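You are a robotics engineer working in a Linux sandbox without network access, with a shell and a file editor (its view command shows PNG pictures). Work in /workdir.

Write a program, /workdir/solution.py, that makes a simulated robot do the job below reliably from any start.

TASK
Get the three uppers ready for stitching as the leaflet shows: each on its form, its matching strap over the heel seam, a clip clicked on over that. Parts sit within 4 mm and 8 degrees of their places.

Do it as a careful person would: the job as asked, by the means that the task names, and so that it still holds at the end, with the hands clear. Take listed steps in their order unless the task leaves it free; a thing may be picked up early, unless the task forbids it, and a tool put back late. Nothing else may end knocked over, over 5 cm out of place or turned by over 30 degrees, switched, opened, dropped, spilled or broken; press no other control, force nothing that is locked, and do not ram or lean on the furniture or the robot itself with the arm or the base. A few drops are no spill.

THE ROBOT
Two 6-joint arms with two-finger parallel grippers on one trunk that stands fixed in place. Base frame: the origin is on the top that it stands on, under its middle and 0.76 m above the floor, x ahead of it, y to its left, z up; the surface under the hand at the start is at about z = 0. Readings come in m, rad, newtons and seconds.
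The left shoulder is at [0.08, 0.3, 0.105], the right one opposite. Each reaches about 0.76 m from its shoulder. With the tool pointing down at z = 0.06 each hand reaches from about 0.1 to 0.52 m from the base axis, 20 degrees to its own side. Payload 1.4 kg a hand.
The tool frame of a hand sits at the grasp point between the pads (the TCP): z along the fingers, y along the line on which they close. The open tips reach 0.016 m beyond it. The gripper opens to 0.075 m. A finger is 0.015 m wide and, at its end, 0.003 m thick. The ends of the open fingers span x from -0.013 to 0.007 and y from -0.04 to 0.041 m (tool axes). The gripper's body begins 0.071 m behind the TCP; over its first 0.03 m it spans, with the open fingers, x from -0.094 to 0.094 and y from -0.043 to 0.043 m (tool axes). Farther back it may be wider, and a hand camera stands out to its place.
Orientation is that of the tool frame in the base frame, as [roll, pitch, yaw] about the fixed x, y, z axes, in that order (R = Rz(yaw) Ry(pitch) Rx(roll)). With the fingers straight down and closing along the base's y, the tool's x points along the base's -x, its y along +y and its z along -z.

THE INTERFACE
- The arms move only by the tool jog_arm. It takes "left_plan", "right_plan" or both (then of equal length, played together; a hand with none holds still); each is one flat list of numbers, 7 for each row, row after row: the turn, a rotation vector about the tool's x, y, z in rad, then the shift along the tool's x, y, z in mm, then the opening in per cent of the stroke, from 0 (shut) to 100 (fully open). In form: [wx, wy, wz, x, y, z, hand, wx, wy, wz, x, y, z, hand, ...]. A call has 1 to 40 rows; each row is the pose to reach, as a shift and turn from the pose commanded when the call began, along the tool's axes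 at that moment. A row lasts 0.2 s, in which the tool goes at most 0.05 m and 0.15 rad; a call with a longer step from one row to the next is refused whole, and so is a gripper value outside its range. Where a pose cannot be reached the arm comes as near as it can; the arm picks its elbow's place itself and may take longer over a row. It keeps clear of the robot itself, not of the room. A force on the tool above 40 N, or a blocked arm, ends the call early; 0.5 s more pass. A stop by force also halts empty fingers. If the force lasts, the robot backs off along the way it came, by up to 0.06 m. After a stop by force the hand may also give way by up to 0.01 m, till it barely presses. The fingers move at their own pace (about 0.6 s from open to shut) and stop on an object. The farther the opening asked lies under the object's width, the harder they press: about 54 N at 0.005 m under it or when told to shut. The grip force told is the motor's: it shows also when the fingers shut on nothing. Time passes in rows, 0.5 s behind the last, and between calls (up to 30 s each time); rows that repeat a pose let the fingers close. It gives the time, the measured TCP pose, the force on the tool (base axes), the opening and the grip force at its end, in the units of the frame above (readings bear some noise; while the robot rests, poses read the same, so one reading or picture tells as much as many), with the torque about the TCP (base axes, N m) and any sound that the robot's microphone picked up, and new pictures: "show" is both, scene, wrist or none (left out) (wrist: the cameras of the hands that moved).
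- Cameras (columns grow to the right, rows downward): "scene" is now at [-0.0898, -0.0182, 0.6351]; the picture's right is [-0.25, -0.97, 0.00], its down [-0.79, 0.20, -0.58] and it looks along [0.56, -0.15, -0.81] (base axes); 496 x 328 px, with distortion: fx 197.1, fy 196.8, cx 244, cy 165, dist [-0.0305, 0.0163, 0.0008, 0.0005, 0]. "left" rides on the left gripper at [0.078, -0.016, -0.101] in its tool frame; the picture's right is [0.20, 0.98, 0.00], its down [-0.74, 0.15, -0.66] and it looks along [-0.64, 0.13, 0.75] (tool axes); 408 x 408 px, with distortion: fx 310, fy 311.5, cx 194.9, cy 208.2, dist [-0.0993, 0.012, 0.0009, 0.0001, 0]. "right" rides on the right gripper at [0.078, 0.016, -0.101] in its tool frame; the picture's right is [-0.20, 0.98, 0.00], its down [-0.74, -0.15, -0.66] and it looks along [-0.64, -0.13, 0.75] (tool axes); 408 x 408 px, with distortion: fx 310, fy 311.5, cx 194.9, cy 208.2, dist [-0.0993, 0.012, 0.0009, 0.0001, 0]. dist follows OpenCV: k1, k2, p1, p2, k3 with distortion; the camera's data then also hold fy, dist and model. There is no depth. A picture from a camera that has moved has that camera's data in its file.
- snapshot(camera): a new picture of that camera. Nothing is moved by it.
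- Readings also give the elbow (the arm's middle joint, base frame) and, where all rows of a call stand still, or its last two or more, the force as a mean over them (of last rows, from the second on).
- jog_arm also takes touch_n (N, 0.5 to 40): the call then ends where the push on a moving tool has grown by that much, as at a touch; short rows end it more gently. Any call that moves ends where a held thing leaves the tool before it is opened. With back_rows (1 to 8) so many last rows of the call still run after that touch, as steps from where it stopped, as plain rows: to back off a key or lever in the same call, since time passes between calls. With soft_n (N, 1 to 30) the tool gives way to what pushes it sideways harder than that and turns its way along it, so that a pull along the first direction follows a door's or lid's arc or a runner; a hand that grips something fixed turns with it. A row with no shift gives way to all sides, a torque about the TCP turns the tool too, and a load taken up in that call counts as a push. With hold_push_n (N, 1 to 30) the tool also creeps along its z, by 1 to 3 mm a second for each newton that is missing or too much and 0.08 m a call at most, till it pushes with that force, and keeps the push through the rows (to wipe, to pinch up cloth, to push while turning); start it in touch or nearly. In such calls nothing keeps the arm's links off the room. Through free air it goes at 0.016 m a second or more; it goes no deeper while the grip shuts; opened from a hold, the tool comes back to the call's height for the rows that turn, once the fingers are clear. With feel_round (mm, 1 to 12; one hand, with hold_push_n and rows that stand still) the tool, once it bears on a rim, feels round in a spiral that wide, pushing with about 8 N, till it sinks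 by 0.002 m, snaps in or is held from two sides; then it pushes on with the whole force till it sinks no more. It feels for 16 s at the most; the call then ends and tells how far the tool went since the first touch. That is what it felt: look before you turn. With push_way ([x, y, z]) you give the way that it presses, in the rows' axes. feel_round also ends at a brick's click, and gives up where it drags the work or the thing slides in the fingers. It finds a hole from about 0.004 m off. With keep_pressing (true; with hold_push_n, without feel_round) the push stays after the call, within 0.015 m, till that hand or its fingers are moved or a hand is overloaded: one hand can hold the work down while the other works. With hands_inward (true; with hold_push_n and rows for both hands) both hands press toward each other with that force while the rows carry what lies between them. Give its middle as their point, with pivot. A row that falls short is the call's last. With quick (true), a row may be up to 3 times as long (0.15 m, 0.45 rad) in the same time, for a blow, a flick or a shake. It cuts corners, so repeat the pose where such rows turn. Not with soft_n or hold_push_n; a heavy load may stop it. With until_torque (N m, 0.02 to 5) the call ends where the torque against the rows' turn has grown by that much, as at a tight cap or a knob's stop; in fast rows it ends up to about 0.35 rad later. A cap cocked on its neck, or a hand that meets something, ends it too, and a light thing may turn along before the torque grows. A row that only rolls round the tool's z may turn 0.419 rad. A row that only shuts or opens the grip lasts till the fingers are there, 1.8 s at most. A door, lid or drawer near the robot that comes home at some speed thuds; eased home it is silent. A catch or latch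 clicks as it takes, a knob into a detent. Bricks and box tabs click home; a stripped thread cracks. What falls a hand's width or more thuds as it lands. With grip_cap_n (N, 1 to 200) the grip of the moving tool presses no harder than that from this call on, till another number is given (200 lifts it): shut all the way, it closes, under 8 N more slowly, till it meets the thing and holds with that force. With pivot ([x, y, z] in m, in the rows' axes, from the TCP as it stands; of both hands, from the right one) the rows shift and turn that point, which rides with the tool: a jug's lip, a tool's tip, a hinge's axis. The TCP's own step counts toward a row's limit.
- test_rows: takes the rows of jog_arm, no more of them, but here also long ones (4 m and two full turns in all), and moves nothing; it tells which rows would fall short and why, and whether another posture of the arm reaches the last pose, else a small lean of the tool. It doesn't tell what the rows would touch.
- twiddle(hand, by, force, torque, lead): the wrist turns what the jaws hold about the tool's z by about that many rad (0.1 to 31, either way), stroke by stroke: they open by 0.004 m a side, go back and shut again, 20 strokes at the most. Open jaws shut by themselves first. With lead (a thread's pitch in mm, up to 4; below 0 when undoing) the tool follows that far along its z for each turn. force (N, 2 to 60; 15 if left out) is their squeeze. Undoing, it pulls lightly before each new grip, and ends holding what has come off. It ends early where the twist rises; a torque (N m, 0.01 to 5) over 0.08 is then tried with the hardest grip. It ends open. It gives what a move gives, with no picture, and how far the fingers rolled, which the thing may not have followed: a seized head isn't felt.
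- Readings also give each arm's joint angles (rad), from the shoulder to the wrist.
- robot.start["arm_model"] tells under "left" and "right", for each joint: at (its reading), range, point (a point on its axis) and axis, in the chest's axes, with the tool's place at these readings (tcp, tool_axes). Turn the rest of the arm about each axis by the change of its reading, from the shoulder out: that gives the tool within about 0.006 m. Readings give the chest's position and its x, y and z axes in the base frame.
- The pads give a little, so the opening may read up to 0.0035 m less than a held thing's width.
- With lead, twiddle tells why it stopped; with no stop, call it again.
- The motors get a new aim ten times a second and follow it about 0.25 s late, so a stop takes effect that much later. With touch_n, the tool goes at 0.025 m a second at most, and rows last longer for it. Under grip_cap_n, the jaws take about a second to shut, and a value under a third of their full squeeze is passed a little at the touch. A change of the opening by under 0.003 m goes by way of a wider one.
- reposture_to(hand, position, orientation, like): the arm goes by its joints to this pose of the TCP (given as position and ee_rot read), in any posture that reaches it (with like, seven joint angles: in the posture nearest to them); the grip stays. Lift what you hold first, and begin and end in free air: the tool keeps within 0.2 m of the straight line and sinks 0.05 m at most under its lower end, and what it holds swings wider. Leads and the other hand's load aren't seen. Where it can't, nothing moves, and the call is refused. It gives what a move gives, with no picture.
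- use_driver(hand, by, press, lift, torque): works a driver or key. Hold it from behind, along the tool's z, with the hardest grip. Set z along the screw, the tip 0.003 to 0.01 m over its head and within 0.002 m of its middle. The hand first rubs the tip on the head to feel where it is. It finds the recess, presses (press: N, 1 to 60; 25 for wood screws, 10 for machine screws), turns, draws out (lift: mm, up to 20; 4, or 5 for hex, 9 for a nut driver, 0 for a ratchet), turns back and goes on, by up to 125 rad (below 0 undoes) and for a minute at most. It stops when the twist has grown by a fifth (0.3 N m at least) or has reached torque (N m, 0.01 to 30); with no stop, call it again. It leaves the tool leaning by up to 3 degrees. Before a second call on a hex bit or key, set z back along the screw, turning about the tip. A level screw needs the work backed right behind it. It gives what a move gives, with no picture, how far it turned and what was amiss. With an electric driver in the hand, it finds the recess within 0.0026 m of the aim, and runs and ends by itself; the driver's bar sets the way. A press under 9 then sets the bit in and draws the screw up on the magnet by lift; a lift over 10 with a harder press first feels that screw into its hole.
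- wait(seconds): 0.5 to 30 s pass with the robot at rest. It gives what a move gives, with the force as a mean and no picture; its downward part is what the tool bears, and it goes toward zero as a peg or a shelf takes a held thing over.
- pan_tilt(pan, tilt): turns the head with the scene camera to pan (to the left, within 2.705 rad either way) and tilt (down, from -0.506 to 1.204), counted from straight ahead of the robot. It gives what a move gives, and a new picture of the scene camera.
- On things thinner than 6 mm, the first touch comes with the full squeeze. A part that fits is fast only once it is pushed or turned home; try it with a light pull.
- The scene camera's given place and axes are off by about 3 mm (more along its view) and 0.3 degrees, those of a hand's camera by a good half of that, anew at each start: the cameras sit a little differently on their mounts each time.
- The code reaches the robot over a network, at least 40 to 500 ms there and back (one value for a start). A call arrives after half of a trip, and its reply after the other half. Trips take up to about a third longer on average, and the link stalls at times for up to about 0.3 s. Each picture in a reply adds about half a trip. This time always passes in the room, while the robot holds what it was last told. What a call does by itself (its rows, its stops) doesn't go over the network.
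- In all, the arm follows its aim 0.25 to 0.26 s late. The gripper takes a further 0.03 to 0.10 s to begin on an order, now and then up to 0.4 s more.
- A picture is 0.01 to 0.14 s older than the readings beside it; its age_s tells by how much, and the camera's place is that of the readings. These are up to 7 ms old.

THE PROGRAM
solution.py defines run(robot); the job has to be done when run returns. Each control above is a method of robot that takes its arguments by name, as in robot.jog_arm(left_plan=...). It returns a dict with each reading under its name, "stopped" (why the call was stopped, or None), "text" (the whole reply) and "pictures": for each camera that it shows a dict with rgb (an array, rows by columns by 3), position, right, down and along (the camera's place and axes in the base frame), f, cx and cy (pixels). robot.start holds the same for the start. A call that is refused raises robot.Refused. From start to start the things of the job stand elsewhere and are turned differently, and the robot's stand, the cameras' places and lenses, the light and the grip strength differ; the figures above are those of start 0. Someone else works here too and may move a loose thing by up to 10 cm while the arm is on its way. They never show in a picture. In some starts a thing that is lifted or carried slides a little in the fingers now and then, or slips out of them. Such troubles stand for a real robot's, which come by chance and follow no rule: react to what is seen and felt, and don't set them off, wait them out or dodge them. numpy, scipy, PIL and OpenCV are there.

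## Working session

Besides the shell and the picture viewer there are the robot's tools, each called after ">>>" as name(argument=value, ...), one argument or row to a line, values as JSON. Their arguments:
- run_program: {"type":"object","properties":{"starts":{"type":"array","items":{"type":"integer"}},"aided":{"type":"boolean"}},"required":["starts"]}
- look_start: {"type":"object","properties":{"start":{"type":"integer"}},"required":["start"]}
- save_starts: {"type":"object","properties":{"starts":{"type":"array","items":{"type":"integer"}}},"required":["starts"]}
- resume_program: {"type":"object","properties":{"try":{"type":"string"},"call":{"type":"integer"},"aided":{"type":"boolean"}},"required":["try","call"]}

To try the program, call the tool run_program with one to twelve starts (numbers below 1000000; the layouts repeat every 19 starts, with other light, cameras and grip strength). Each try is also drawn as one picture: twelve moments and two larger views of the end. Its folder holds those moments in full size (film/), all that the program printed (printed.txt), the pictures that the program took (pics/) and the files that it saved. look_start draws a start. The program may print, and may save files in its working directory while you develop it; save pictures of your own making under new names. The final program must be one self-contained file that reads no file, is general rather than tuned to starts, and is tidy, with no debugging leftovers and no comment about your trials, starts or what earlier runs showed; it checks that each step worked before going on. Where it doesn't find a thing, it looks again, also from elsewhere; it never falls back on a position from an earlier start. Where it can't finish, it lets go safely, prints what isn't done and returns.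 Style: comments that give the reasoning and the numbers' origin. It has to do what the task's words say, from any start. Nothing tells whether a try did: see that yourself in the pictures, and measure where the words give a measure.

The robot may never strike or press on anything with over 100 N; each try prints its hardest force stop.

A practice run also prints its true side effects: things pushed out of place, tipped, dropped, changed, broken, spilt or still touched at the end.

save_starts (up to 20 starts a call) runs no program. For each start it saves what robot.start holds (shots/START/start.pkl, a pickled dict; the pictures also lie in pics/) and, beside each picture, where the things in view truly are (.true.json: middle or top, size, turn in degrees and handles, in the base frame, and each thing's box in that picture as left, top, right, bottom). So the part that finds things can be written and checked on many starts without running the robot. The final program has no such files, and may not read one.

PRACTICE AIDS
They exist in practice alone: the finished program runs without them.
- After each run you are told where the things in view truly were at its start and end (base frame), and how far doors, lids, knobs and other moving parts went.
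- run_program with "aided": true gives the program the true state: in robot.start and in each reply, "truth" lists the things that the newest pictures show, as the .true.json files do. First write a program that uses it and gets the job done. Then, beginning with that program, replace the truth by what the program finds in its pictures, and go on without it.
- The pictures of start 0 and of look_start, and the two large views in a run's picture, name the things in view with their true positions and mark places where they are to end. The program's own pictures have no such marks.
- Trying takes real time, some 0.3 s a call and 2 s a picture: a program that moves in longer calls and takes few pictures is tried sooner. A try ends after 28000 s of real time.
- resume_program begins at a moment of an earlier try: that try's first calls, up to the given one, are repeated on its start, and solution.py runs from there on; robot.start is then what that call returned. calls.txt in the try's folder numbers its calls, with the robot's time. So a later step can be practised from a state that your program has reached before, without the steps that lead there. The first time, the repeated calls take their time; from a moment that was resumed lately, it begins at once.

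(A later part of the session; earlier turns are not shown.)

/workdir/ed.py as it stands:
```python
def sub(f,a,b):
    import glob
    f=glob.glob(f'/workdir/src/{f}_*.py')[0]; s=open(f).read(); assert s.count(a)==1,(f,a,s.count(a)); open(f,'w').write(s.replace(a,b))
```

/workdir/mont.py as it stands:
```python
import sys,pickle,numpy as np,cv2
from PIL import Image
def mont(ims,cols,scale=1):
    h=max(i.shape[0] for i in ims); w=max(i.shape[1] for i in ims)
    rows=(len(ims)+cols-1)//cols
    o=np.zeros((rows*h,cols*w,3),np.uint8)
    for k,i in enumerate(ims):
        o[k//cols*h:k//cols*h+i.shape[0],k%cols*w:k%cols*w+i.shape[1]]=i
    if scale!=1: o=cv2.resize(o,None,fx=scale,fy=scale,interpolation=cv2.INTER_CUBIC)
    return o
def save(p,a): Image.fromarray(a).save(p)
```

```bash
cd /workdir; cat src/p7_plan.py src/p8_watch.py
```

```text
# --------------------------------------------------------------------------------- planning

@dataclass(eq=False)
class Place:
    """Where a part can rest: a pose on another thing or, with no base, on the table."""

    base: Part | None
    rest: np.ndarray
    footing: np.ndarray  # the part's sigma there
    release: np.ndarray = field(default_factory=shift)  # leads on to the pose in which it is let go
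    cost: float = 0.

    def pose(self):
        return self.base.pose() @ self.rest if self.base else self.rest

    def holds(self, part):
        """Within 3 mm and 6 degrees: the job's 4 and 8, less what the pictures may be off."""
        angle = 1.5 if part.big else 6  # an upper is long: at 1.5 degrees its ends are 3 mm off
        return part.known() and part.parent is self.base and all(apart(self.rest, part.local()) < [3 * MM, angle * DEG])


def seat_of(cell, upper):
    return Place(cell.board, SEAT[upper.paint], ON_FORM)


def place_of(cell, part):
    """Where a part rests now.  A fallen strap or clip may have caught on an upper, with the wall between its legs."""
    between = [(part.pose(), MM * np.array([-10, -4, -20]), MM * np.array([10, 4, 0]))]
    for upper in cell.uppers.values() if part.sigma is FALLEN else []:
        if upper.known() and clearance(moved(upper.pose(), upper.mesh.points), between).min() < 0:
            return Place(upper, inverse(upper.pose()) @ part.pose(), FALLEN)
    return Place(part.parent, part.local(), part.sigma)


def berths(cell, part):
    """The free places on other things that a part fits."""
    if part.big:
        return [seat_of(cell, part)] if part.kind else []
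    slots, lift = (STRAP_SLOTS, np.eye(4)) if part.kind is STRAP_KIND else (CLIP_SLOTS, CLIP_SEAT)
    places = [Place(cell.holder, slot @ turn(Z, way), ON_EDGE)
              for slot in slots for way in (0, np.pi) if cell.holder.known()]
    # A heel is harder to leave again, the more so with the long leg inside.
    places += [Place(upper, HOOK[paint] @ lift @ turn(Z, way), ON_EDGE, cost=0.4 + way / 5) for way in (0, np.pi)
               for paint, upper in cell.uppers.items() if seat_of(cell, upper).holds(upper)]
    taken = [thing.pose() for thing in cell.others(part) if thing.kind is part.kind]
    return [place for place in places if all(apart(place.pose(), T)[0] > 0.025 for T in taken)]


def perches(cell, part):
    """Where a strap or clip can wait.  On the holder's straight edges it may be let go aslant: it swings back."""
    places = berths(cell, part)
    return [place for place in places if part.kind is STRAP_KIND and place.base is not cell.holder] + [
        replace(place, release=up(turn(Y, tilt * DEG), 7.5 * MM * abs(np.sin(tilt * DEG))), cost=abs(tilt) / 100)
        for place in places if place.base is cell.holder for tilt in (0, 25, -25, 48, -48)]


def bench(cell, pitch):
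    """Points on the stretch of table that the job's things are laid out on."""
    points = itertools.product(np.arange(-0.42, 0.43, pitch), np.arange(-0.23, 0.1, pitch), [0])
    return moved(cell.board.pose(), list(points))


def spots(cell, part, rests):
    """Free places on the table for a part that lies in one of these ways; the nearer, the cheaper."""
    boxes, here, points = cell.obstacles(part)[1:], part.pose()[:3, 3], bench(cell, 0.06)
    if not part.big:  # a dozen that leave room for the hand, where the right arm moves most freely
        points = points[clearance(points, boxes) > 0.06]
        points = points[np.argsort(abs(np.linalg.norm(points - SHOULDER["right"], axis=1) - 0.3))[:12]]
    places, outline = [], part.mesh.points[::len(part.mesh.points) // 60 + 1]
    for rest, yaw, roll in itertools.product(rests, range(0, 360, 30), part.kind.rolls):
        T = resting(part, turn(Z, yaw * DEG) @ rest)
        release = inverse(T) @ resting(part, T @ turn(Z, roll * DEG))
        poses = np.array([shift(x, y) @ T for x, y, _ in points]).reshape(-1, 4, 4)
        for T in poses[clearance(moved(poses, outline), boxes).min(1) > 0.03]:
            cost = 0.6 + np.linalg.norm(T[:3, 3] - here) + abs(roll) / 100
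            places.append(Place(None, T, ON_TABLE if part.big else FALLEN, release, cost))
    return places


class Planner:
    """Finds the cheapest chain of moves that gets a part to a goal.

    A stop on the way lets the hand take a new grip, or the left arm pass the part on to the right."""

    SPARE = 3 * MM  # room left in a plan for the part to sit a little otherwise in the fingers

    def __init__(self, cell, part):
        self.cell, self.part, self.kind = cell, part, part.kind
        self.relief, self.fixtures = Relief(cell.others(part)), cell.fixtures()[1:]
        # Only the right arm is calibrated well enough to take small parts and to fit any.
        self.arms = list(cell.arms.values())[:1 + part.big]

    def strain(self, poses, grip, allowance, spare):
        """For each of the hand's poses and each arm, what it costs to be there; infinite where it cannot be."""
        costs = np.full((len(poses), len(self.arms)), np.inf)
        # The hand comes from above, so the fingers must point down and close nearly level.
        some = np.flatnonzero((poses[:, 2, 2] < -0.3) & (abs(poses[:, 2, 1]) < 0.42))
        if not len(some):
            return costs
        margins = np.stack([np.minimum(arm.margin(poses[some]), arm.margin(up(poses[some], self.kind.approach[-1][0])))
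                            for arm in self.arms], 1)
        some, margins = some[margins.max(1) > -0.01], margins[margins.max(1) > -0.01]
        if len(some):
            T = poses[some]
            lift, room = self.relief.lift(T, grip), clearance(moved(T, BODY), self.fixtures).min(1) - spare
            cost = 0.6 * lift / allowance + ramp(-room, -0.03, 0) ** 2 + 0.6 * ramp(np.arccos(-T[:, 2, 2]), 0.4, 1.2)
            costs[some] = np.where((margins > -0.01) & ((lift < allowance) & (room > 0))[:, None],
                                   cost[:, None] + ramp(-margins, -0.12, 0.01) ** 2, np.inf)
        return costs

    def taking(self, grips, poses):
        """Costs by pose, grip and arm; the left arm is the second choice."""
        return np.stack([self.strain(np.array(poses) @ grip.pose, grip, self.kind.give, self.SPARE) + grip.cost
                         for grip in grips], 1) + 0.3 * np.arange(len(self.arms))

    def putting(self, grips, places, spare=SPARE):
        """Costs by place, grip and arm."""
        poses = np.array([place.pose() @ place.release for place in places])
        extra = np.array([[[place.cost, np.inf if place.base else place.cost][:len(self.arms)]] for place in places])
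        return np.stack([self.strain(poses @ grip.hold, grip, self.kind.fall, spare) for grip in grips], 1) + extra

    def next_move(self, goals, failed=()):
        """The arm, grip and place of the first move.  Grips like the `failed` ones cost more."""
        part, grips = self.part, self.kind.grips
        if self.cell.riders(part):  # the crank must not be over a heel with something on it
            grips = [grip for grip in grips if grip.pose[1, 0] < 0]
        if part.parent in [arm.tool for arm in self.arms]:
            firsts = [arm.grasp._replace(hold=inverse(part.local())) for arm in self.arms if arm.held is part]
            start, spare = np.array([0 if arm.held is part else np.inf for arm in self.arms]), 0
        else:
            downward = [grip for grip in self.kind.rough if not part.parent and (part.pose() @ grip.pose)[2, 2] < -0.6]
            firsts = grips + roughened(downward)
            start = self.taking(firsts, [part.pose()])[0]
            for k in np.flatnonzero(start.min(1) < np.inf):
                start[k] += 0.3 * sum(apart(firsts[k].pose, other.pose)[1] < 0.25 for other in failed)
            best = np.argsort(start.min(1))[:np.clip(np.sum(start.min(1) < np.inf), 1, 120)]
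            firsts, start, spare = [firsts[k] for k in best], start[best], self.SPARE
        total, stops = start + self.putting(firsts, goals, spare), []
        upright = part.pose()[2, :3]  # no grip turns a part right over on the table
        rests = [rest for rest in self.kind.rests if rest[2, :3] @ upright > -0.3]
        # Stops are only worked out while the best chain so far costs more than one with them would.
        for least, more in [(1.2, lambda: perches(self.cell, part)), (2.6, lambda: spots(self.cell, part, rests))]:
            if start.min() < np.inf and total.min() > least and (stops := stops + more()):
                taking = self.taking(grips, [stop.pose() for stop in stops])
                putting = self.putting(grips, goals + stops)
                ahead = np.r_[np.zeros(len(goals)), np.full(len(stops), np.inf)][:, None, None]
                for _ in range(3):  # what is still to pay from each place, with up to three more moves
                    ahead[len(goals):, 0, 0] = 1 + (taking + (putting + ahead).min(0)).min((1, 2))
                total = start + self.putting(firsts, goals + stops, spare) + ahead
        if total.min() == np.inf:
            raise Trouble(f"no grip gets the {part.name} from where it is to its place")
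        place, grip, arm = np.unravel_index(total.argmin(), total.shape)
        return self.arms[arm], firsts[grip], (goals + stops)[place]


# --------------------------------------------------------------------------------- watching

def along(reach):
    """Shifts along the edge that a part hangs on, so many mm to either side."""
    return np.outer(np.arange(-reach, reach + 1) * MM, [1, 0, 0])


def middle(part):
    return moved(part.pose(), part.mesh.middle)


def bearings(point, aside):
    """Yaws (degrees) for a look at a point: about so far aside from the right arm's line to it."""
    x, y, _ = point - SHOULDER["right"]
    return np.arctan2(y, x) / DEG + aside + np.array([0, -20, 20, -45, 45, -90, 90, 180])


class Watch:
    """Keeps the belief true with the hands' cameras."""

    def __init__(self, cell):
        self.cell, self.right = cell, cell.arms["right"]
        self.sweeps = Counter()

    def calibrate(self):
        """Views of the bolted board from several sides reveal the right arm's errors."""
        cell, arm, board = self.cell, self.right, self.cell.board
        board.loosen(spread(4, 4, 0.1, 0.05, 0.05, 0.5))
        arm.opening, seen = STROKE, 0
        for yaw, x, y in [(90, 0, -0.05), (130, 0.06, -0.04), (175, 0.06, -0.06), (60, -0.12, -0.05),
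                          (5, -0.05, -0.05), (50, 0.02, -0.1)]:
            arm.travel(board.pose() @ shift(x, y, 0.13) @ pointing(yaw, 12))
            cell.snap(arm)
            poses = [board.pose() @ turn(Z, angle * DEG) for angle in range(-9, 10, 3)]
            seen += (seen and not cell.look(arm, board, again=True)
                     or cell.search(cell.view, arm.camera, board, [Guess(None, None, poses, grid_of(0.04, 0.04))]))
        if seen < 3:
            board.lose()
            raise Trouble("the hand's camera does not see the board")

    def hooks(self, part, T):
        """How a strap or clip may hang that was at pose T or right above: the same way round, moved along its edge."""
        # The holder's slots are 47 mm apart; a heel's rim curves away 5 mm from its seam.
        return [Guess(place.base, ON_EDGE, [place.rest], along(5 if place.base.kind else 20))
                for place in berths(self.cell, part)
                if np.linalg.norm((place.pose() - T)[:2, 3]) < 0.04 and apart(place.pose(), T)[1] < 1]

    def guesses(self, part, spot):
        """How a big part may rest near a spot: on its form, level, or leaning on something."""
        guesses = [Guess(place.base, place.footing, [place.rest], along(0))
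                   for place in berths(self.cell, part) if np.linalg.norm(place.pose()[:3, 3] - spot) < 0.05]
        relief = Relief(self.cell.others(part))
        height, shifts = float(spot[2] + relief.sunk(spot[None], relief.exact)), grid_of(0.06, 0.06)

        def poses(height, tilts):
            attitudes = [turn(Z, yaw * DEG) @ turn(Y, tilt * DEG) for yaw in np.arange(0, 360, 7.5) for tilt in tilts]
            return [resting(part, shift(*spot) @ T @ shift(*-part.mesh.middle), height) for T in attitudes]

        guesses += [Guess(None, ON_TABLE, poses(level, [0]), shifts) for level in {0., height}]
        return guesses + ([Guess(None, ASTRAY, poses(height, [-35, -15, 15, 35]), shifts)] if part.kind else [])

    def refind(self, arm, part):
        """Search the last picture round where a part was."""
        guesses = self.guesses(part, middle(part)) if part.big else self.hooks(part, part.pose())
        if not self.cell.search(self.cell.view, arm.camera, part, guesses):
            part.lose()
            raise Trouble(f"the {part.name} is not where it was")

    def locate(self, arm, part):
        """Make sure in a new picture where a part is that the hand is about to take, and what it rests on."""
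        expected, things = part.pose(), [thing for thing in part.lineage()[::-1] if thing is not self.cell.board]
        for thing in things:
            thing.loosen()
        missing = self.cell.look(arm, *things)
        for thing in things:
            if thing in missing and thing.sigma is not FALLEN:  # that may lie out of sight; the grip will tell
                self.refind(arm, thing)
        if any(apart(expected, part.pose()) > [0.025, 15 * DEG]):
            raise Trouble(f"the {part.name} has moved")

    def check_hold(self, arm, base=None):
        """See how the held part sits in the fingers, and where the thing is that it goes on."""
        cell, part = self.cell, arm.held
        bases = [] if base in (None, cell.board) else [base]
        for thing in [part] + bases:
            thing.loosen()
        missing = cell.look(arm, part, *bases, lenient=[part, *bases])
        if part in missing:  # it slides down between the pads and swings about them
            poses = [PAD @ turn(Y, angle * DEG) @ inverse(PAD) @ part.local() for angle in range(-30, 31, 6)]
            slides = np.outer(np.arange(-0.6, 0.1, 0.02) * np.ptp(part.mesh.points[:, 2]), [0, 0, 1])
            if not cell.search(cell.view, arm.camera, part, [Guess(arm.tool, part.sigma, poses, slides)]):
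                raise Trouble(f"the {part.name} is not seen in the fingers")
        part.sigma = part.kind.slip
        for thing in bases + (cell.riders(base) if base in cell.uppers.values() else []):
            if thing in missing:
                self.refind(arm, thing)
                raise Trouble(f"the {thing.name} has moved")

    def inspect(self, upper):
        """Look at an upper on its form and at what hangs on its heel; if in doubt, from other sides too."""
        cell, arm, seat = self.cell, self.right, seat_of(self.cell, upper)
        doubtful = [upper] + cell.riders(upper)
        covered = [cell.straps[upper.paint]] if any(thing.kind is CLIP_KIND for thing in doubtful) else []
        # From the side a strap stands out against the background; from a little behind, the form's tag shows too.
        for yaws in [(20, 160, 90), (160, 20, 90), (65, 115, 90)]:
            heel = seat.pose() @ HOOK[upper.paint]
            if doubtful and arm.gaze(heel[:3, 3], 0.17, heading(heel) / DEG + np.array(yaws)):
                for thing in doubtful:  # with more freedom, a missing strap would be fitted to the heel itself
                    thing.loosen(ON_EDGE if thing.kind is STRAP_KIND else LET_GO)
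                missing = cell.look(arm, *doubtful, lenient=covered)
                doubtful = [thing for thing in doubtful if thing in missing]
        for rider in cell.riders(upper):
            rider.sigma = ON_EDGE
        if seat.holds(upper):
            upper.put(cell.board, levelled(upper.local(), BOARD_TOP * MM), ON_FORM)
        for thing in doubtful:
            self.refind(arm, thing)

    def inspect_all(self):
        for upper in self.cell.uppers.values():
            if upper.parent is self.cell.board:
                self.inspect(upper)

    def survey_holder(self, wanted):
        """See which way the holder faces and where these parts hang, from more sides if the fingers hide one."""
        cell, arm, holder = self.cell, self.right, self.cell.holder
        views = [holder.pose() @ turn(Z, side * DEG) @ shift(-0.04, 0, 0.12) @ pointing(0, 10)
                 for side in range(-150, 180, 60)]
        arm.opening = STROKE
        for T in sorted(views, key=lambda T: -arm.margin(arm.within_reach(T)))[:3]:
            wanted = [part for part in wanted if not part.known()]
            if wanted:
                arm.travel(T)
                cell.look(arm)
                self.refind(arm, holder)
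            for part in wanted:
                cell.search(cell.view, arm.camera, part, [Guess(holder, ON_EDGE, STRAP_SLOTS, along(20))]
                            if part.lost_at is None else self.hooks(part, part.lost_at))

    def revisit(self, part):
        """A strap or clip that was lost right over an edge may still hang there."""
        for base, sigma, (rest,), _ in self.hooks(part, part.lost_at)[:1]:
            if base is self.cell.holder:
                self.survey_holder([part])
            else:
                part.put(base, rest, sigma)
                with contextlib.suppress(Trouble):
                    self.inspect(base)

    def identify(self, part, spot):
        """Search two close pictures round a spot for a big part; the second looks across what the first has shown."""
        cell, arm, yaws = self.cell, self.right, bearings(spot, 0)
        for _ in range(2):
            part.parent = part.anchor = None
            if not arm.gaze(spot, 0.25, yaws):
                return False
            cell.look(arm)
            if not cell.search(cell.view, arm.camera, part, self.guesses(part, spot)):
                return False
            spot, yaws = middle(part), heading(part.pose()) / DEG + np.array([20, -20, 160, -160, 50, -50, 130, -130])
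        return True

    def pinpoint(self, part, spot):
        """Work out how a fallen strap or clip lies near a spot, from a picture from above and three from the sides."""
        cell, arm, sights = self.cell, self.right, []
        for aside, lean in [(90, -20), (100, 5), (0, 5), (-100, 5)]:
            if arm.gaze(spot, 0.21, bearings(spot, aside), lean):
                cell.look(arm)
                if not sights:
                    blobs = cell.blobs(cell.view, arm.camera, part, 6)
                    spot = next((blob for blob in blobs if np.linalg.norm(blob - spot) < 0.05), None)
                    if spot is None:
                        return False
                sights.append(cell.sight(cell.view, arm.camera, part))
        if all(a.back[2, :3] @ b.back[2, :3] > np.cos(20 * DEG) for a, b in itertools.combinations(sights, 2)):
            return False  # views so much alike tell no depth
        relief = Relief(cell.others(part))
        T, support = likeliest(sights, part, spot, relief)
        points = moved(T, part.mesh.points)
        # A part in the open gets 200 to 500 mm², one against its own colour 80 to 150.  And it cannot float.
        if support < 60 or relief.sunk(points, relief.widened) < -8 * MM:
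            return False
        part.put(None, up(T, max(relief.sunk(points, relief.narrowed), 0)), FALLEN)
        return True

    def sweep(self, part):
        """Go over the table with the right hand's camera, outward from where the part was, from a new side."""
        cell, arm, tried = self.cell, self.right, []
        aside, lean = [(90, -15), (0, 5), (-90, 5)][self.sweeps[part] % 3]
        last = (cell.board if part.big else cell.holder).pose() if part.lost_at is None else part.lost_at
        # A small part hardly bounces farther than 0.15 m, and someone may move it by 0.1 m more.
        origin, reach = last[:3, 3] * [1, 1, 0], 1 if part.big else 0.25 + 0.05 * self.sweeps[part]
        for point in [origin] + sorted(bench(cell, 0.14), key=lambda point: np.linalg.norm(point - origin)):
            if np.linalg.norm(point - origin) < reach and arm.gaze(point, 0.29, bearings(point, aside), lean):
                cell.look(arm)
                blobs = [spot for spot in cell.blobs(cell.view, arm.camera, part, 24 if part.big else 6)
                         if np.linalg.norm(spot - origin) < reach
                         and all(np.linalg.norm(spot - old) > 0.025 for old in tried)]
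                for spot in blobs[:2]:
                    tried.append(spot)
                    if (self.identify if part.big else self.pinpoint)(part, spot):
                        return
        self.sweeps[part] += 1
        raise Trouble(f"the {part.name} is nowhere to be seen")

    def sunken(self, part):
        """Whether the part, where it is believed to be, would be inside something."""
        relief = Relief(self.cell.others(part))
        return relief.sunk(moved(part.pose(), part.mesh.points), relief.narrowed) > 5 * MM

    def seek(self, part):
        """Find a part that is not known, or the thing that it rests on."""
        part = part.lineage()[-1]
        if part.big:
            self.cell.find(part)
            # The head's camera takes it to lie on the table; where it would sink into something, it lies on that.
            if part.known() and self.sunken(part) and not self.identify(part, middle(part)):
                part.lose()
        elif part.lost_at is None:
            self.survey_holder([strap for strap in self.cell.straps.values() if strap.lost_at is None])
        else:
            self.revisit(part)
        if not part.known():
            self.sweep(part)
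```

```bash
cd /workdir; cat src/p9_job.py; cat build.py
```

```text
# ---------------------------------------------------------------------------------- the job

class Job:
    TRIES = 24  # searches and moves that one step may take, stops on the way and failed ones included
    FUMBLES = 3  # troubles with a part in the fingers after which it is set down and taken anew

    def __init__(self, robot):
        self.cell = Cell(robot)
        self.watch = Watch(self.cell)
        self.calibrated = self.reviewed = False
        self.fast = set()  # the clips that have clicked on
        self.failed = defaultdict(list)  # for each part, the last grips in a row that got no hold of it
        self.futile = defaultdict(list)  # and those that held it, but not so that it could go where it was meant to
        self.errands = []  # parts that must be moved out of the way first, and where to
        self.fumbles = 0  # troubles since the held part was taken

    # -- taking and putting

    def take(self, arm, part, grip):
        """Pick a part up, and see that it came free and how it sits in the fingers."""
        fallen = part.sigma is FALLEN
        for other in set(self.cell.arms.values()) - {arm}:
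            other.park()
        self.reach_for(arm, part, grip)
        origin = place_of(self.cell, part)
        self.close_on(arm, part, grip, origin)
        if not self.lift_off(arm, origin):
            self.let_go(arm, origin)
            self.watch.inspect(origin.base)
            raise Trouble(f"the {origin.base.name} came along with the {part.name}")
        self.fast.discard(part)
        if fallen:
            arm.rise(0.075 - part.kind.approach[0][0])
        self.watch.check_hold(arm)
        self.failed[part].clear()

    def reach_for(self, arm, part, grip):
        """Bring the open fingers round a part, with a new picture at each stage."""
        kind, fallen = part.kind, part.sigma is FALLEN
        first, second = (0.07, 0.03) if fallen else kind.hovers  # it may lie between things that are 55 mm high
        axis = part.pose()[:3, 2] if part.big else UPWARD  # the fingers pass down an upper's walls, also if it leans

        def goal(height=0.):
            T = part.pose() @ grip.pose
            return up(T, height + min(Relief(self.cell.others(part)).lift(T, grip), kind.give), axis)

        arm.opening = grip.opening
        arm.travel(goal(first))
        self.watch.locate(arm, part)
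        self.failed[part].append(grip)  # till it has worked
        for height in (first, second) if fallen else (second,):
            arm.settle(arm.within_reach(goal(height)), 1.5 * MM)
        self.watch.locate(arm, part)
        stride = 3.5 * MM if fallen else second / 4
        left = arm.lower(goal(), stride, 9 * MM, axis)
        if left > stride:
            raise Trouble(f"the fingers met something {left / MM:.0f} mm before the {part.name}")
        if part.big:
            self.watch.locate(arm, part)
        if not fallen:  # there the fingertips may stand on the table
            arm.settle(goal(), 1.5 * MM if part.big else 0.9 * MM)

    def close_on(self, arm, part, grip, origin):
        """Shut the fingers; their width tells whether they have the part as planned."""
        before = arm.tool.pose()
        arm.grip(0)
        if abs(arm.width / grip.span - 1) > 0.3:
            trouble = Trouble(f"the fingers closed to {arm.width / MM:.1f} mm on the {part.name}")
            if part.sigma is FALLEN and not origin.base and arm.width > MM:
                # Any hold will do to get it to where it is easier to take.
                arm.held, arm.grasp, self.fumbles = part, grip._replace(span=arm.width), self.FUMBLES
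                part.put(arm.tool, inverse(grip.hold), ASTRAY)
            else:
                arm.grip(grip.opening)
            raise trouble
        # The pads centre the part and turn it flat against them.  How far a slanted one rolls is uncertain,
        # and so is whether a jerk of the hand, of up to 4 mm, came before they had hold or after.
        errors = np.array([gap(T, part.pose() @ grip.pose) for T in (before, arm.tool.pose())]) * [1, 0, 1, 0, 1, 0]
        roll = apart(grip.pose, grip.hold)[1] * np.array([0, 0.03, 0, 0.8, 0, 0.2])
        sigma = np.linalg.norm([part.kind.slip, roll, errors.std(0)], axis=0)
        arm.held, arm.grasp, self.fumbles = part, grip, 0
        part.put(arm.tool, step(errors.mean(0)) @ inverse(grip.hold), sigma)

    def lift_off(self, arm, place):
        """Raise the held part and tell whether it came free.  If an upper comes along, both go down again."""
        start, height, base = arm.tool.pose(), arm.held.kind.approach[0][0], place.base
        if base and base.kind is UPPER_KIND:
            arm.draw_up(0.027, place.pose())  # 5 mm more than a strap's short leg
            base.loosen()
            if base in self.cell.look(arm, base):
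                arm.lower(start, 3 * MM)
                return False
            height -= 0.027
        arm.rise(height)
        return True

    def put(self, arm, place):
        """Bring the held part to a place, with a new picture at each stage, lower it and let go."""
        cell, part, kind = self.cell, arm.held, arm.held.kind
        pressed, clicks = kind is CLIP_KIND and place.base in cell.uppers.values(), cell.clicks

        def goal(height=0., back=0.):
            return up(place.pose() @ shift(y=-back) @ place.release @ inverse(part.local()), height)

        arm.travel(goal(*kind.approach[0]))
        if place.base:  # the table is found by touch alone
            self.watch.check_hold(arm, place.base)
            for offsets in kind.approach[1:]:
                arm.settle(arm.within_reach(goal(*offsets)), 0.8 * MM)
                self.watch.check_hold(arm, place.base)
            arm.settle(goal(*kind.approach[-1]), 0.8 * MM)
        lift = Relief(cell.others(part)).lift(goal(), arm.grasp)
        if lift > kind.fall or arm.margin(goal()) < -JOINT_MARGIN:
            raise Trouble(f"the {part.name} has slid too far in the fingers")
        if pressed:  # a clip clicks at about 5 N; it gets up to 16
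            arm.lower(goal(-4 * MM), kind.stride, 18 * MM)
            home = cell.clicks > clicks
        else:  # the others fall the last bit
            home = arm.lower(goal(max(lift, 0.5 * MM)), kind.stride) < 6 * MM or not place.base
        if not home and self.lift_off(arm, place):  # what holds against a pull is home too
            part.sigma = LET_GO
            raise Trouble(f"the {part.name} did not go home")
        if pressed:
            self.fast.add(part)
        self.let_go(arm, place)

    def let_go(self, arm, place):
        part, arm.held = arm.held, None
        part.put(place.base, place.rest, place.footing)
        arm.grip(arm.grasp.opening)
        if place.footing is FALLEN:  # it topples as it is let go, so it must be looked for
            part.lose()
            self.failed[part].clear()
        arm.rise(0.05 if part.big else 0.03)

    def put_away(self, arm):
        """Free the hand: hang the part up or, if it keeps giving trouble, set it on the table as it is held."""
        cell, part = self.cell, arm.held
        places = spots(cell, part, part.kind.rests + [part.pose() @ shift(*inverse(part.pose())[:3, 3])])
        if self.fumbles < self.FUMBLES:
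            places += perches(cell, part)
        self.put(arm, Planner(cell, part).next_move(places)[2])

    # -- the steps

    def goals(self, part, upper):
        """Where a part belongs: the upper on its form, a strap or a clip over that upper's seam."""
        if part is upper:
            return [seat_of(self.cell, upper)]
        # An upper may sit 1.5 mm to one side on its form.  The strap goes halfway between its seam and the
        # form's middle, and the clip halfway between the seam and the strap, so that each is close to both.
        hook = HOOK[upper.paint]
        if part.kind is STRAP_KIND:
            return [Place(upper, hook @ shift(gap(upper.local() @ hook, SEAT[upper.paint] @ hook)[X] / 2), ON_EDGE)]
        seat = hook @ shift(*gap(hook, self.cell.straps[upper.paint].local())[:2] / 2) @ CLIP_SEAT
        return [Place(upper, seat @ turn(Z, way), ON_EDGE) for way in (0, np.pi)]

    def advance(self, part, goals, check):
        """Do what is due next to get the part to one of the places that `goals` lists, and then `check`."""
        self.reviewed = False
        arm = next((arm for arm in self.cell.arms.values() if arm.held), None)
        if arm and (arm.held is not part or self.fumbles >= self.FUMBLES):
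            self.put_away(arm)
        elif not part.known():
            if self.watch.sweeps[part]:  # it may be hidden by an upper that is not where it is believed
                self.watch.inspect_all()
            self.watch.seek(part)
        else:
            places, aim = goals(), None
            if not arm:
                try:
                    if len(self.failed[part]) >= 2 and self.make_room(part):
                        return
                    arm, grip, aim = Planner(self.cell, part).next_move(places, self.failed[part] + self.futile[part])
                except Trouble:
                    self.make_room(part)
                    part.lose()  # a new look may show it otherwise
                    raise
                self.take(arm, part, grip)
            place = Planner(self.cell, part).next_move(places)[2]
            self.put(arm, place)
            if place in places:
                check()
            elif aim and aim.base is not place.base:
                self.futile[part].append(arm.grasp)

    def make_room(self, part):
        """If a part has fallen into or against an upper, plan to set that aside and get the part off the board."""
        cell = self.cell
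        near = {upper: np.linalg.norm(moved(upper.pose(), upper.mesh.points) - middle(part), axis=1).min()
                for upper in cell.uppers.values() if upper.parent is cell.board}
        if part.sigma is not FALLEN or min(near.values(), default=1) > 0.11:  # so far the hand's body reaches
            return False
        upper = min(near, key=near.get)
        self.errands = [(upper, lambda: spots(cell, upper, upper.kind.rests)),
                        (part, lambda: perches(cell, part) + spots(cell, part, part.kind.rests))]
        self.failed[part].clear()
        part.lose()  # it may roll when the upper is gone
        return True

    def fitting(self, part, upper):
        """The action that brings a part nearer to its place on this upper, or the upper to its form."""
        return lambda: self.advance(part, lambda: self.goals(part, upper), lambda: self.watch.inspect(upper))

    def prepare(self):
        cell = self.cell
        cell.find(cell.board, cell.holder, *cell.uppers.values())
        if not cell.board.known():
            raise Trouble("the head's camera does not see the board")
        self.watch.calibrate()
        self.calibrated = True

    def review(self):
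        self.watch.inspect_all()
        self.reviewed = True

    def open_steps(self):
        """What is left to do, in the leaflet's order: a text and an action for each step."""
        cell = self.cell
        if not self.calibrated:
            yield "finding the board", self.prepare
        if not cell.holder.known():
            yield "finding the holder", functools.partial(self.watch.seek, cell.holder)
        for part, goals in self.errands:
            done = functools.partial(self.errands.pop, 0)
            yield f"the {part.name} out of the way", functools.partial(self.advance, part, goals, done)
        for paint in (BLACK, BLUE, RED):  # black first: that clears the table beside the board
            upper = cell.uppers[paint]
            if not seat_of(cell, upper).holds(upper):
                yield f"the {upper.name} on its form", self.fitting(upper, upper)
        bare = [upper for upper in cell.uppers.values() if not self.fast & set(cell.riders(upper))]
        for upper in bare:  # red first: its strap may need a stop on a free heel
            strap = cell.straps[upper.paint]
            if not Place(upper, HOOK[upper.paint], ON_EDGE).holds(strap):
                yield f"the {strap.name} over its seam", self.fitting(strap, upper)
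        for upper in bare:
            free = [clip for clip in cell.clips if clip not in self.fast or clip.parent not in cell.uppers.values()]
            clip = max(free, key=lambda clip: clip.parent is not cell.holder)  # one that is on its way comes first
            yield f"a clip on the {upper.name}", self.fitting(clip, upper)
        if not self.reviewed:
            yield "the last look at all three", self.review

    def attempt(self, action):
        """Run an action; after trouble, draw the hands up."""
        try:
            action()
        except Trouble as trouble:
            print(f"Trouble: {trouble}.")
            self.fumbles += 1
            for part in self.cell.things:
                if part.sigma is FALLEN:  # the fingers may have shoved it
                    part.lose()
            for arm in self.cell.arms.values():
                height = arm.tool.pose()[2, 3]
                if height < 0.11:
                    with contextlib.suppress(Trouble):
                        arm.rise(max(0.04, 0.09 - height))  # clear of the 60 mm high heels

    def work(self):
        """Always do the first open step, so that one that has come undone is done again."""
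        tries = Counter()
        for text, action in iter(lambda: next(self.open_steps(), None), None):
            tries[text] += 1
            if tries[text] > self.TRIES:
                return
            self.attempt(action)

    def finish(self):
        """Set down what is still held, take the hands clear and tell what is not done."""
        for arm in self.cell.arms.values():
            for _ in range(5):
                if arm.held:
                    self.attempt(functools.partial(self.put_away, arm))
            self.attempt(arm.park)
        left = [text for text, _ in self.open_steps()]
        left = left or [f"the {strap.name} is not seen under its clip"
                        for strap in self.cell.straps.values() if not strap.known()]
        print(f"Not done: {'; '.join(left)}." if left else "All three uppers are ready for stitching.")


def run(robot):
    job = Job(robot)
    try:
        job.work()
    finally:
        job.finish()
import glob,sys
src=''.join(open(f).read() for f in sorted(glob.glob('/workdir/src/p*.py')))
open('/workdir/main.py','w').write(src.rstrip()+'\n')
open('/workdir/solution.py','w').write(src.rstrip()+'\n'+''.join('\n\n'+open(f).read() for f in sys.argv[1:]))
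import dis,builtins,types,importlib
sys.path.insert(0,'/workdir'); M=importlib.import_module('main'); used=set()
def walk(c):
    for i in dis.get_instructions(c):
        if i.opname in('LOAD_GLOBAL','LOAD_NAME','LOAD_ATTR'): used.add(i.argval)
        if i.opname=='LOAD_GLOBAL' and not hasattr(M,i.argval) and not hasattr(builtins,i.argval): print('UNDEFINED',i.argval,c.co_name)
    for k in c.co_consts:
        if isinstance(k,types.CodeType): walk(k)
walk(compile(src,'main','exec'))
un=[n for n in vars(M) if not n.startswith('__') and n not in used and n!='run']+[n for c in vars(M).values() if isinstance(c,type) and c.__module__=='main' for n in vars(c) if not n.startswith('_') and n not in used]
if un: print('unused',un)
```

```bash
cd /workdir; cat > e1.py <<'E'
from ed import sub
sub('p3', "z = 1 / (some[ray] * duals.sum(0)[face]).sum(1)", "z = 1 / np.maximum((some[ray] * duals.sum(0)[face]).sum(1), 1e-6)")
E
python3 e1.py; python3 build.py; wc solution.py; tail -12 solution.py; cmp main.py solution.py; awk 'length>120' solution.py | wc -l; grep -n -i -E "start [0-9]|trial|earlier|run [0-9]|debug|open\(|pickle|truth" solution.py; cat off.py | head -50
```

```text
unused ['poses', 'shifts']
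  2047  14396 109838 solution.py
        left = [text for text, _ in self.open_steps()]
        left = left or [f"the {strap.name} is not seen under its clip"
                        for strap in self.cell.straps.values() if not strap.known()]
        print(f"Not done: {'; '.join(left)}." if left else "All three uppers are ready for stitching.")


def run(robot):
    job = Job(robot)
    try:
        job.work()
    finally:
        job.finish()
0
"""Restore the state before a fit of a run: cell, view, camera, subjects = restore(run, n)."""
import pickle,numpy as np,cv2,types
import main as M
from main import *
from PIL import Image
from mont import mont,save
np.set_printoptions(precision=1, suppress=True, linewidth=200)
U=np.array([1e3,1e3,1e3,57.3,57.3,57.3])
PARTS=[]
_p=Part.__init__
def _pi(s,*a,**k): _p(s,*a,**k); PARTS.append(s)
Part.__init__=_pi
_c={}
def load(run):
    if run not in _c: _c[run]=(pickle.load(open(f'/workdir/runs/{run}/log.pkl','rb')),pickle.load(open(f'/workdir/runs/{run}/states.pkl','rb')))
    return _c[run]
def restore(run,n):
    (start,log),states=load(run); st=states[n]; PARTS.clear()
    cell=Cell(types.SimpleNamespace(start=start))
    cell.belief.x=st['x'].copy(); cell.belief.P=st['P'].astype(float)
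    for p,(par,anc,sig) in zip(PARTS,st['parts']): p.parent=None if par is None else PARTS[par]; p.anchor=anc; p.sigma=next((s for s in (ON_EDGE,ON_FORM,ON_TABLE,FALLEN,ASTRAY) if (s==sig).all()),sig)
    for s,(j,w,h) in st['arms'].items():
        a=cell.arms[s]; a.tool.joints=j; a.width=w; a.held=None if h is None else PARTS[h]; a.fingers.mesh=fingers_mesh(w); a.reading=chain(s,j)[-1]
    cam=PARTS[st['camera']]; name=cam.name.split()[0].replace('head','scene')
    pic=next(r['pictures'][name] for _,_,r in log[:st['call']][::-1] if name in (r.get('pictures') or {}))
    pic=dict(pic,rgb=cv2.imdecode(pic['rgb'],1)); cell.shade.mesh=POLE+cell.arms['right'].outline(1)+cell.arms['left'].outline(1)
    view=cell.view=cell.overview(pic) if name=='scene' else View(pic)
    return cell,view,cam,[PARTS[k] for k in st['subjects']]
def draw(fit,k=2,gamma=0.75,r=13):
    v = fit.view; im = cv2.resize((255*(v.rgb/255)**gamma).astype(np.uint8), None, fx=k, fy=k, interpolation=cv2.INTER_CUBIC)
    for part, o in zip(fit.subjects, fit.outlines):
        T = inverse(fit.camera.pose(fit.x)) @ part.pose(fit.x); uv = v.pixel(moved(T, o.points)); e = abs(o.misses(T)[0])
        for u, m, c, s in zip(uv, e, o.clear, o.sure):
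            cv2.circle(im, tuple(np.round(((u+.5)*k-.5)*16).astype(int)), r, (0, 255, 0) if c > 0.3 and m < 1 else (255, 0, 255) if s else (0,255,255), -1, cv2.LINE_AA, 4)
    return im[::-1, ::-1].copy() if 'head' not in fit.camera.name else im
def crop(fit,part,k=5,half=70,**kw):
    im=draw(fit,k,**kw); T=inverse(fit.camera.pose(fit.x))@part.pose(fit.x)
    c=fit.view.size-1-fit.view.pixel(moved(T,part.mesh.points.mean(0))); c=np.clip(c,half,fit.view.size-half).astype(int)
    return im[(c[1]-half)*k:(c[1]+half)*k,(c[0]-half)*k:(c[0]+half)*k]

def render(cell,view,cam,parts=None,k=2):
    """The picture with the believed outlines."""
    im=cv2.resize((255*(view.rgb/255)**0.75).astype(np.uint8),None,fx=k,fy=k,interpolation=cv2.INTER_CUBIC)
    things=[t for t in cell.things+cam.blinds if t.known()]; items=[(t.mesh,inverse(cam.pose())@t.pose()) for t in things]
    for n,t in enumerate(things):
        if t in cam.blinds or (parts and t not in parts): continue
        for u in Outline(view,items,n).found: cv2.circle(im,tuple(np.round(((u+.5)*k-.5)*16).astype(int)),12,(0,255,0),-1,cv2.LINE_AA,4)
    return im[::-1,::-1].copy() if 'head' not in cam.name else im
if __name__=='__main__':
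    import sys
```

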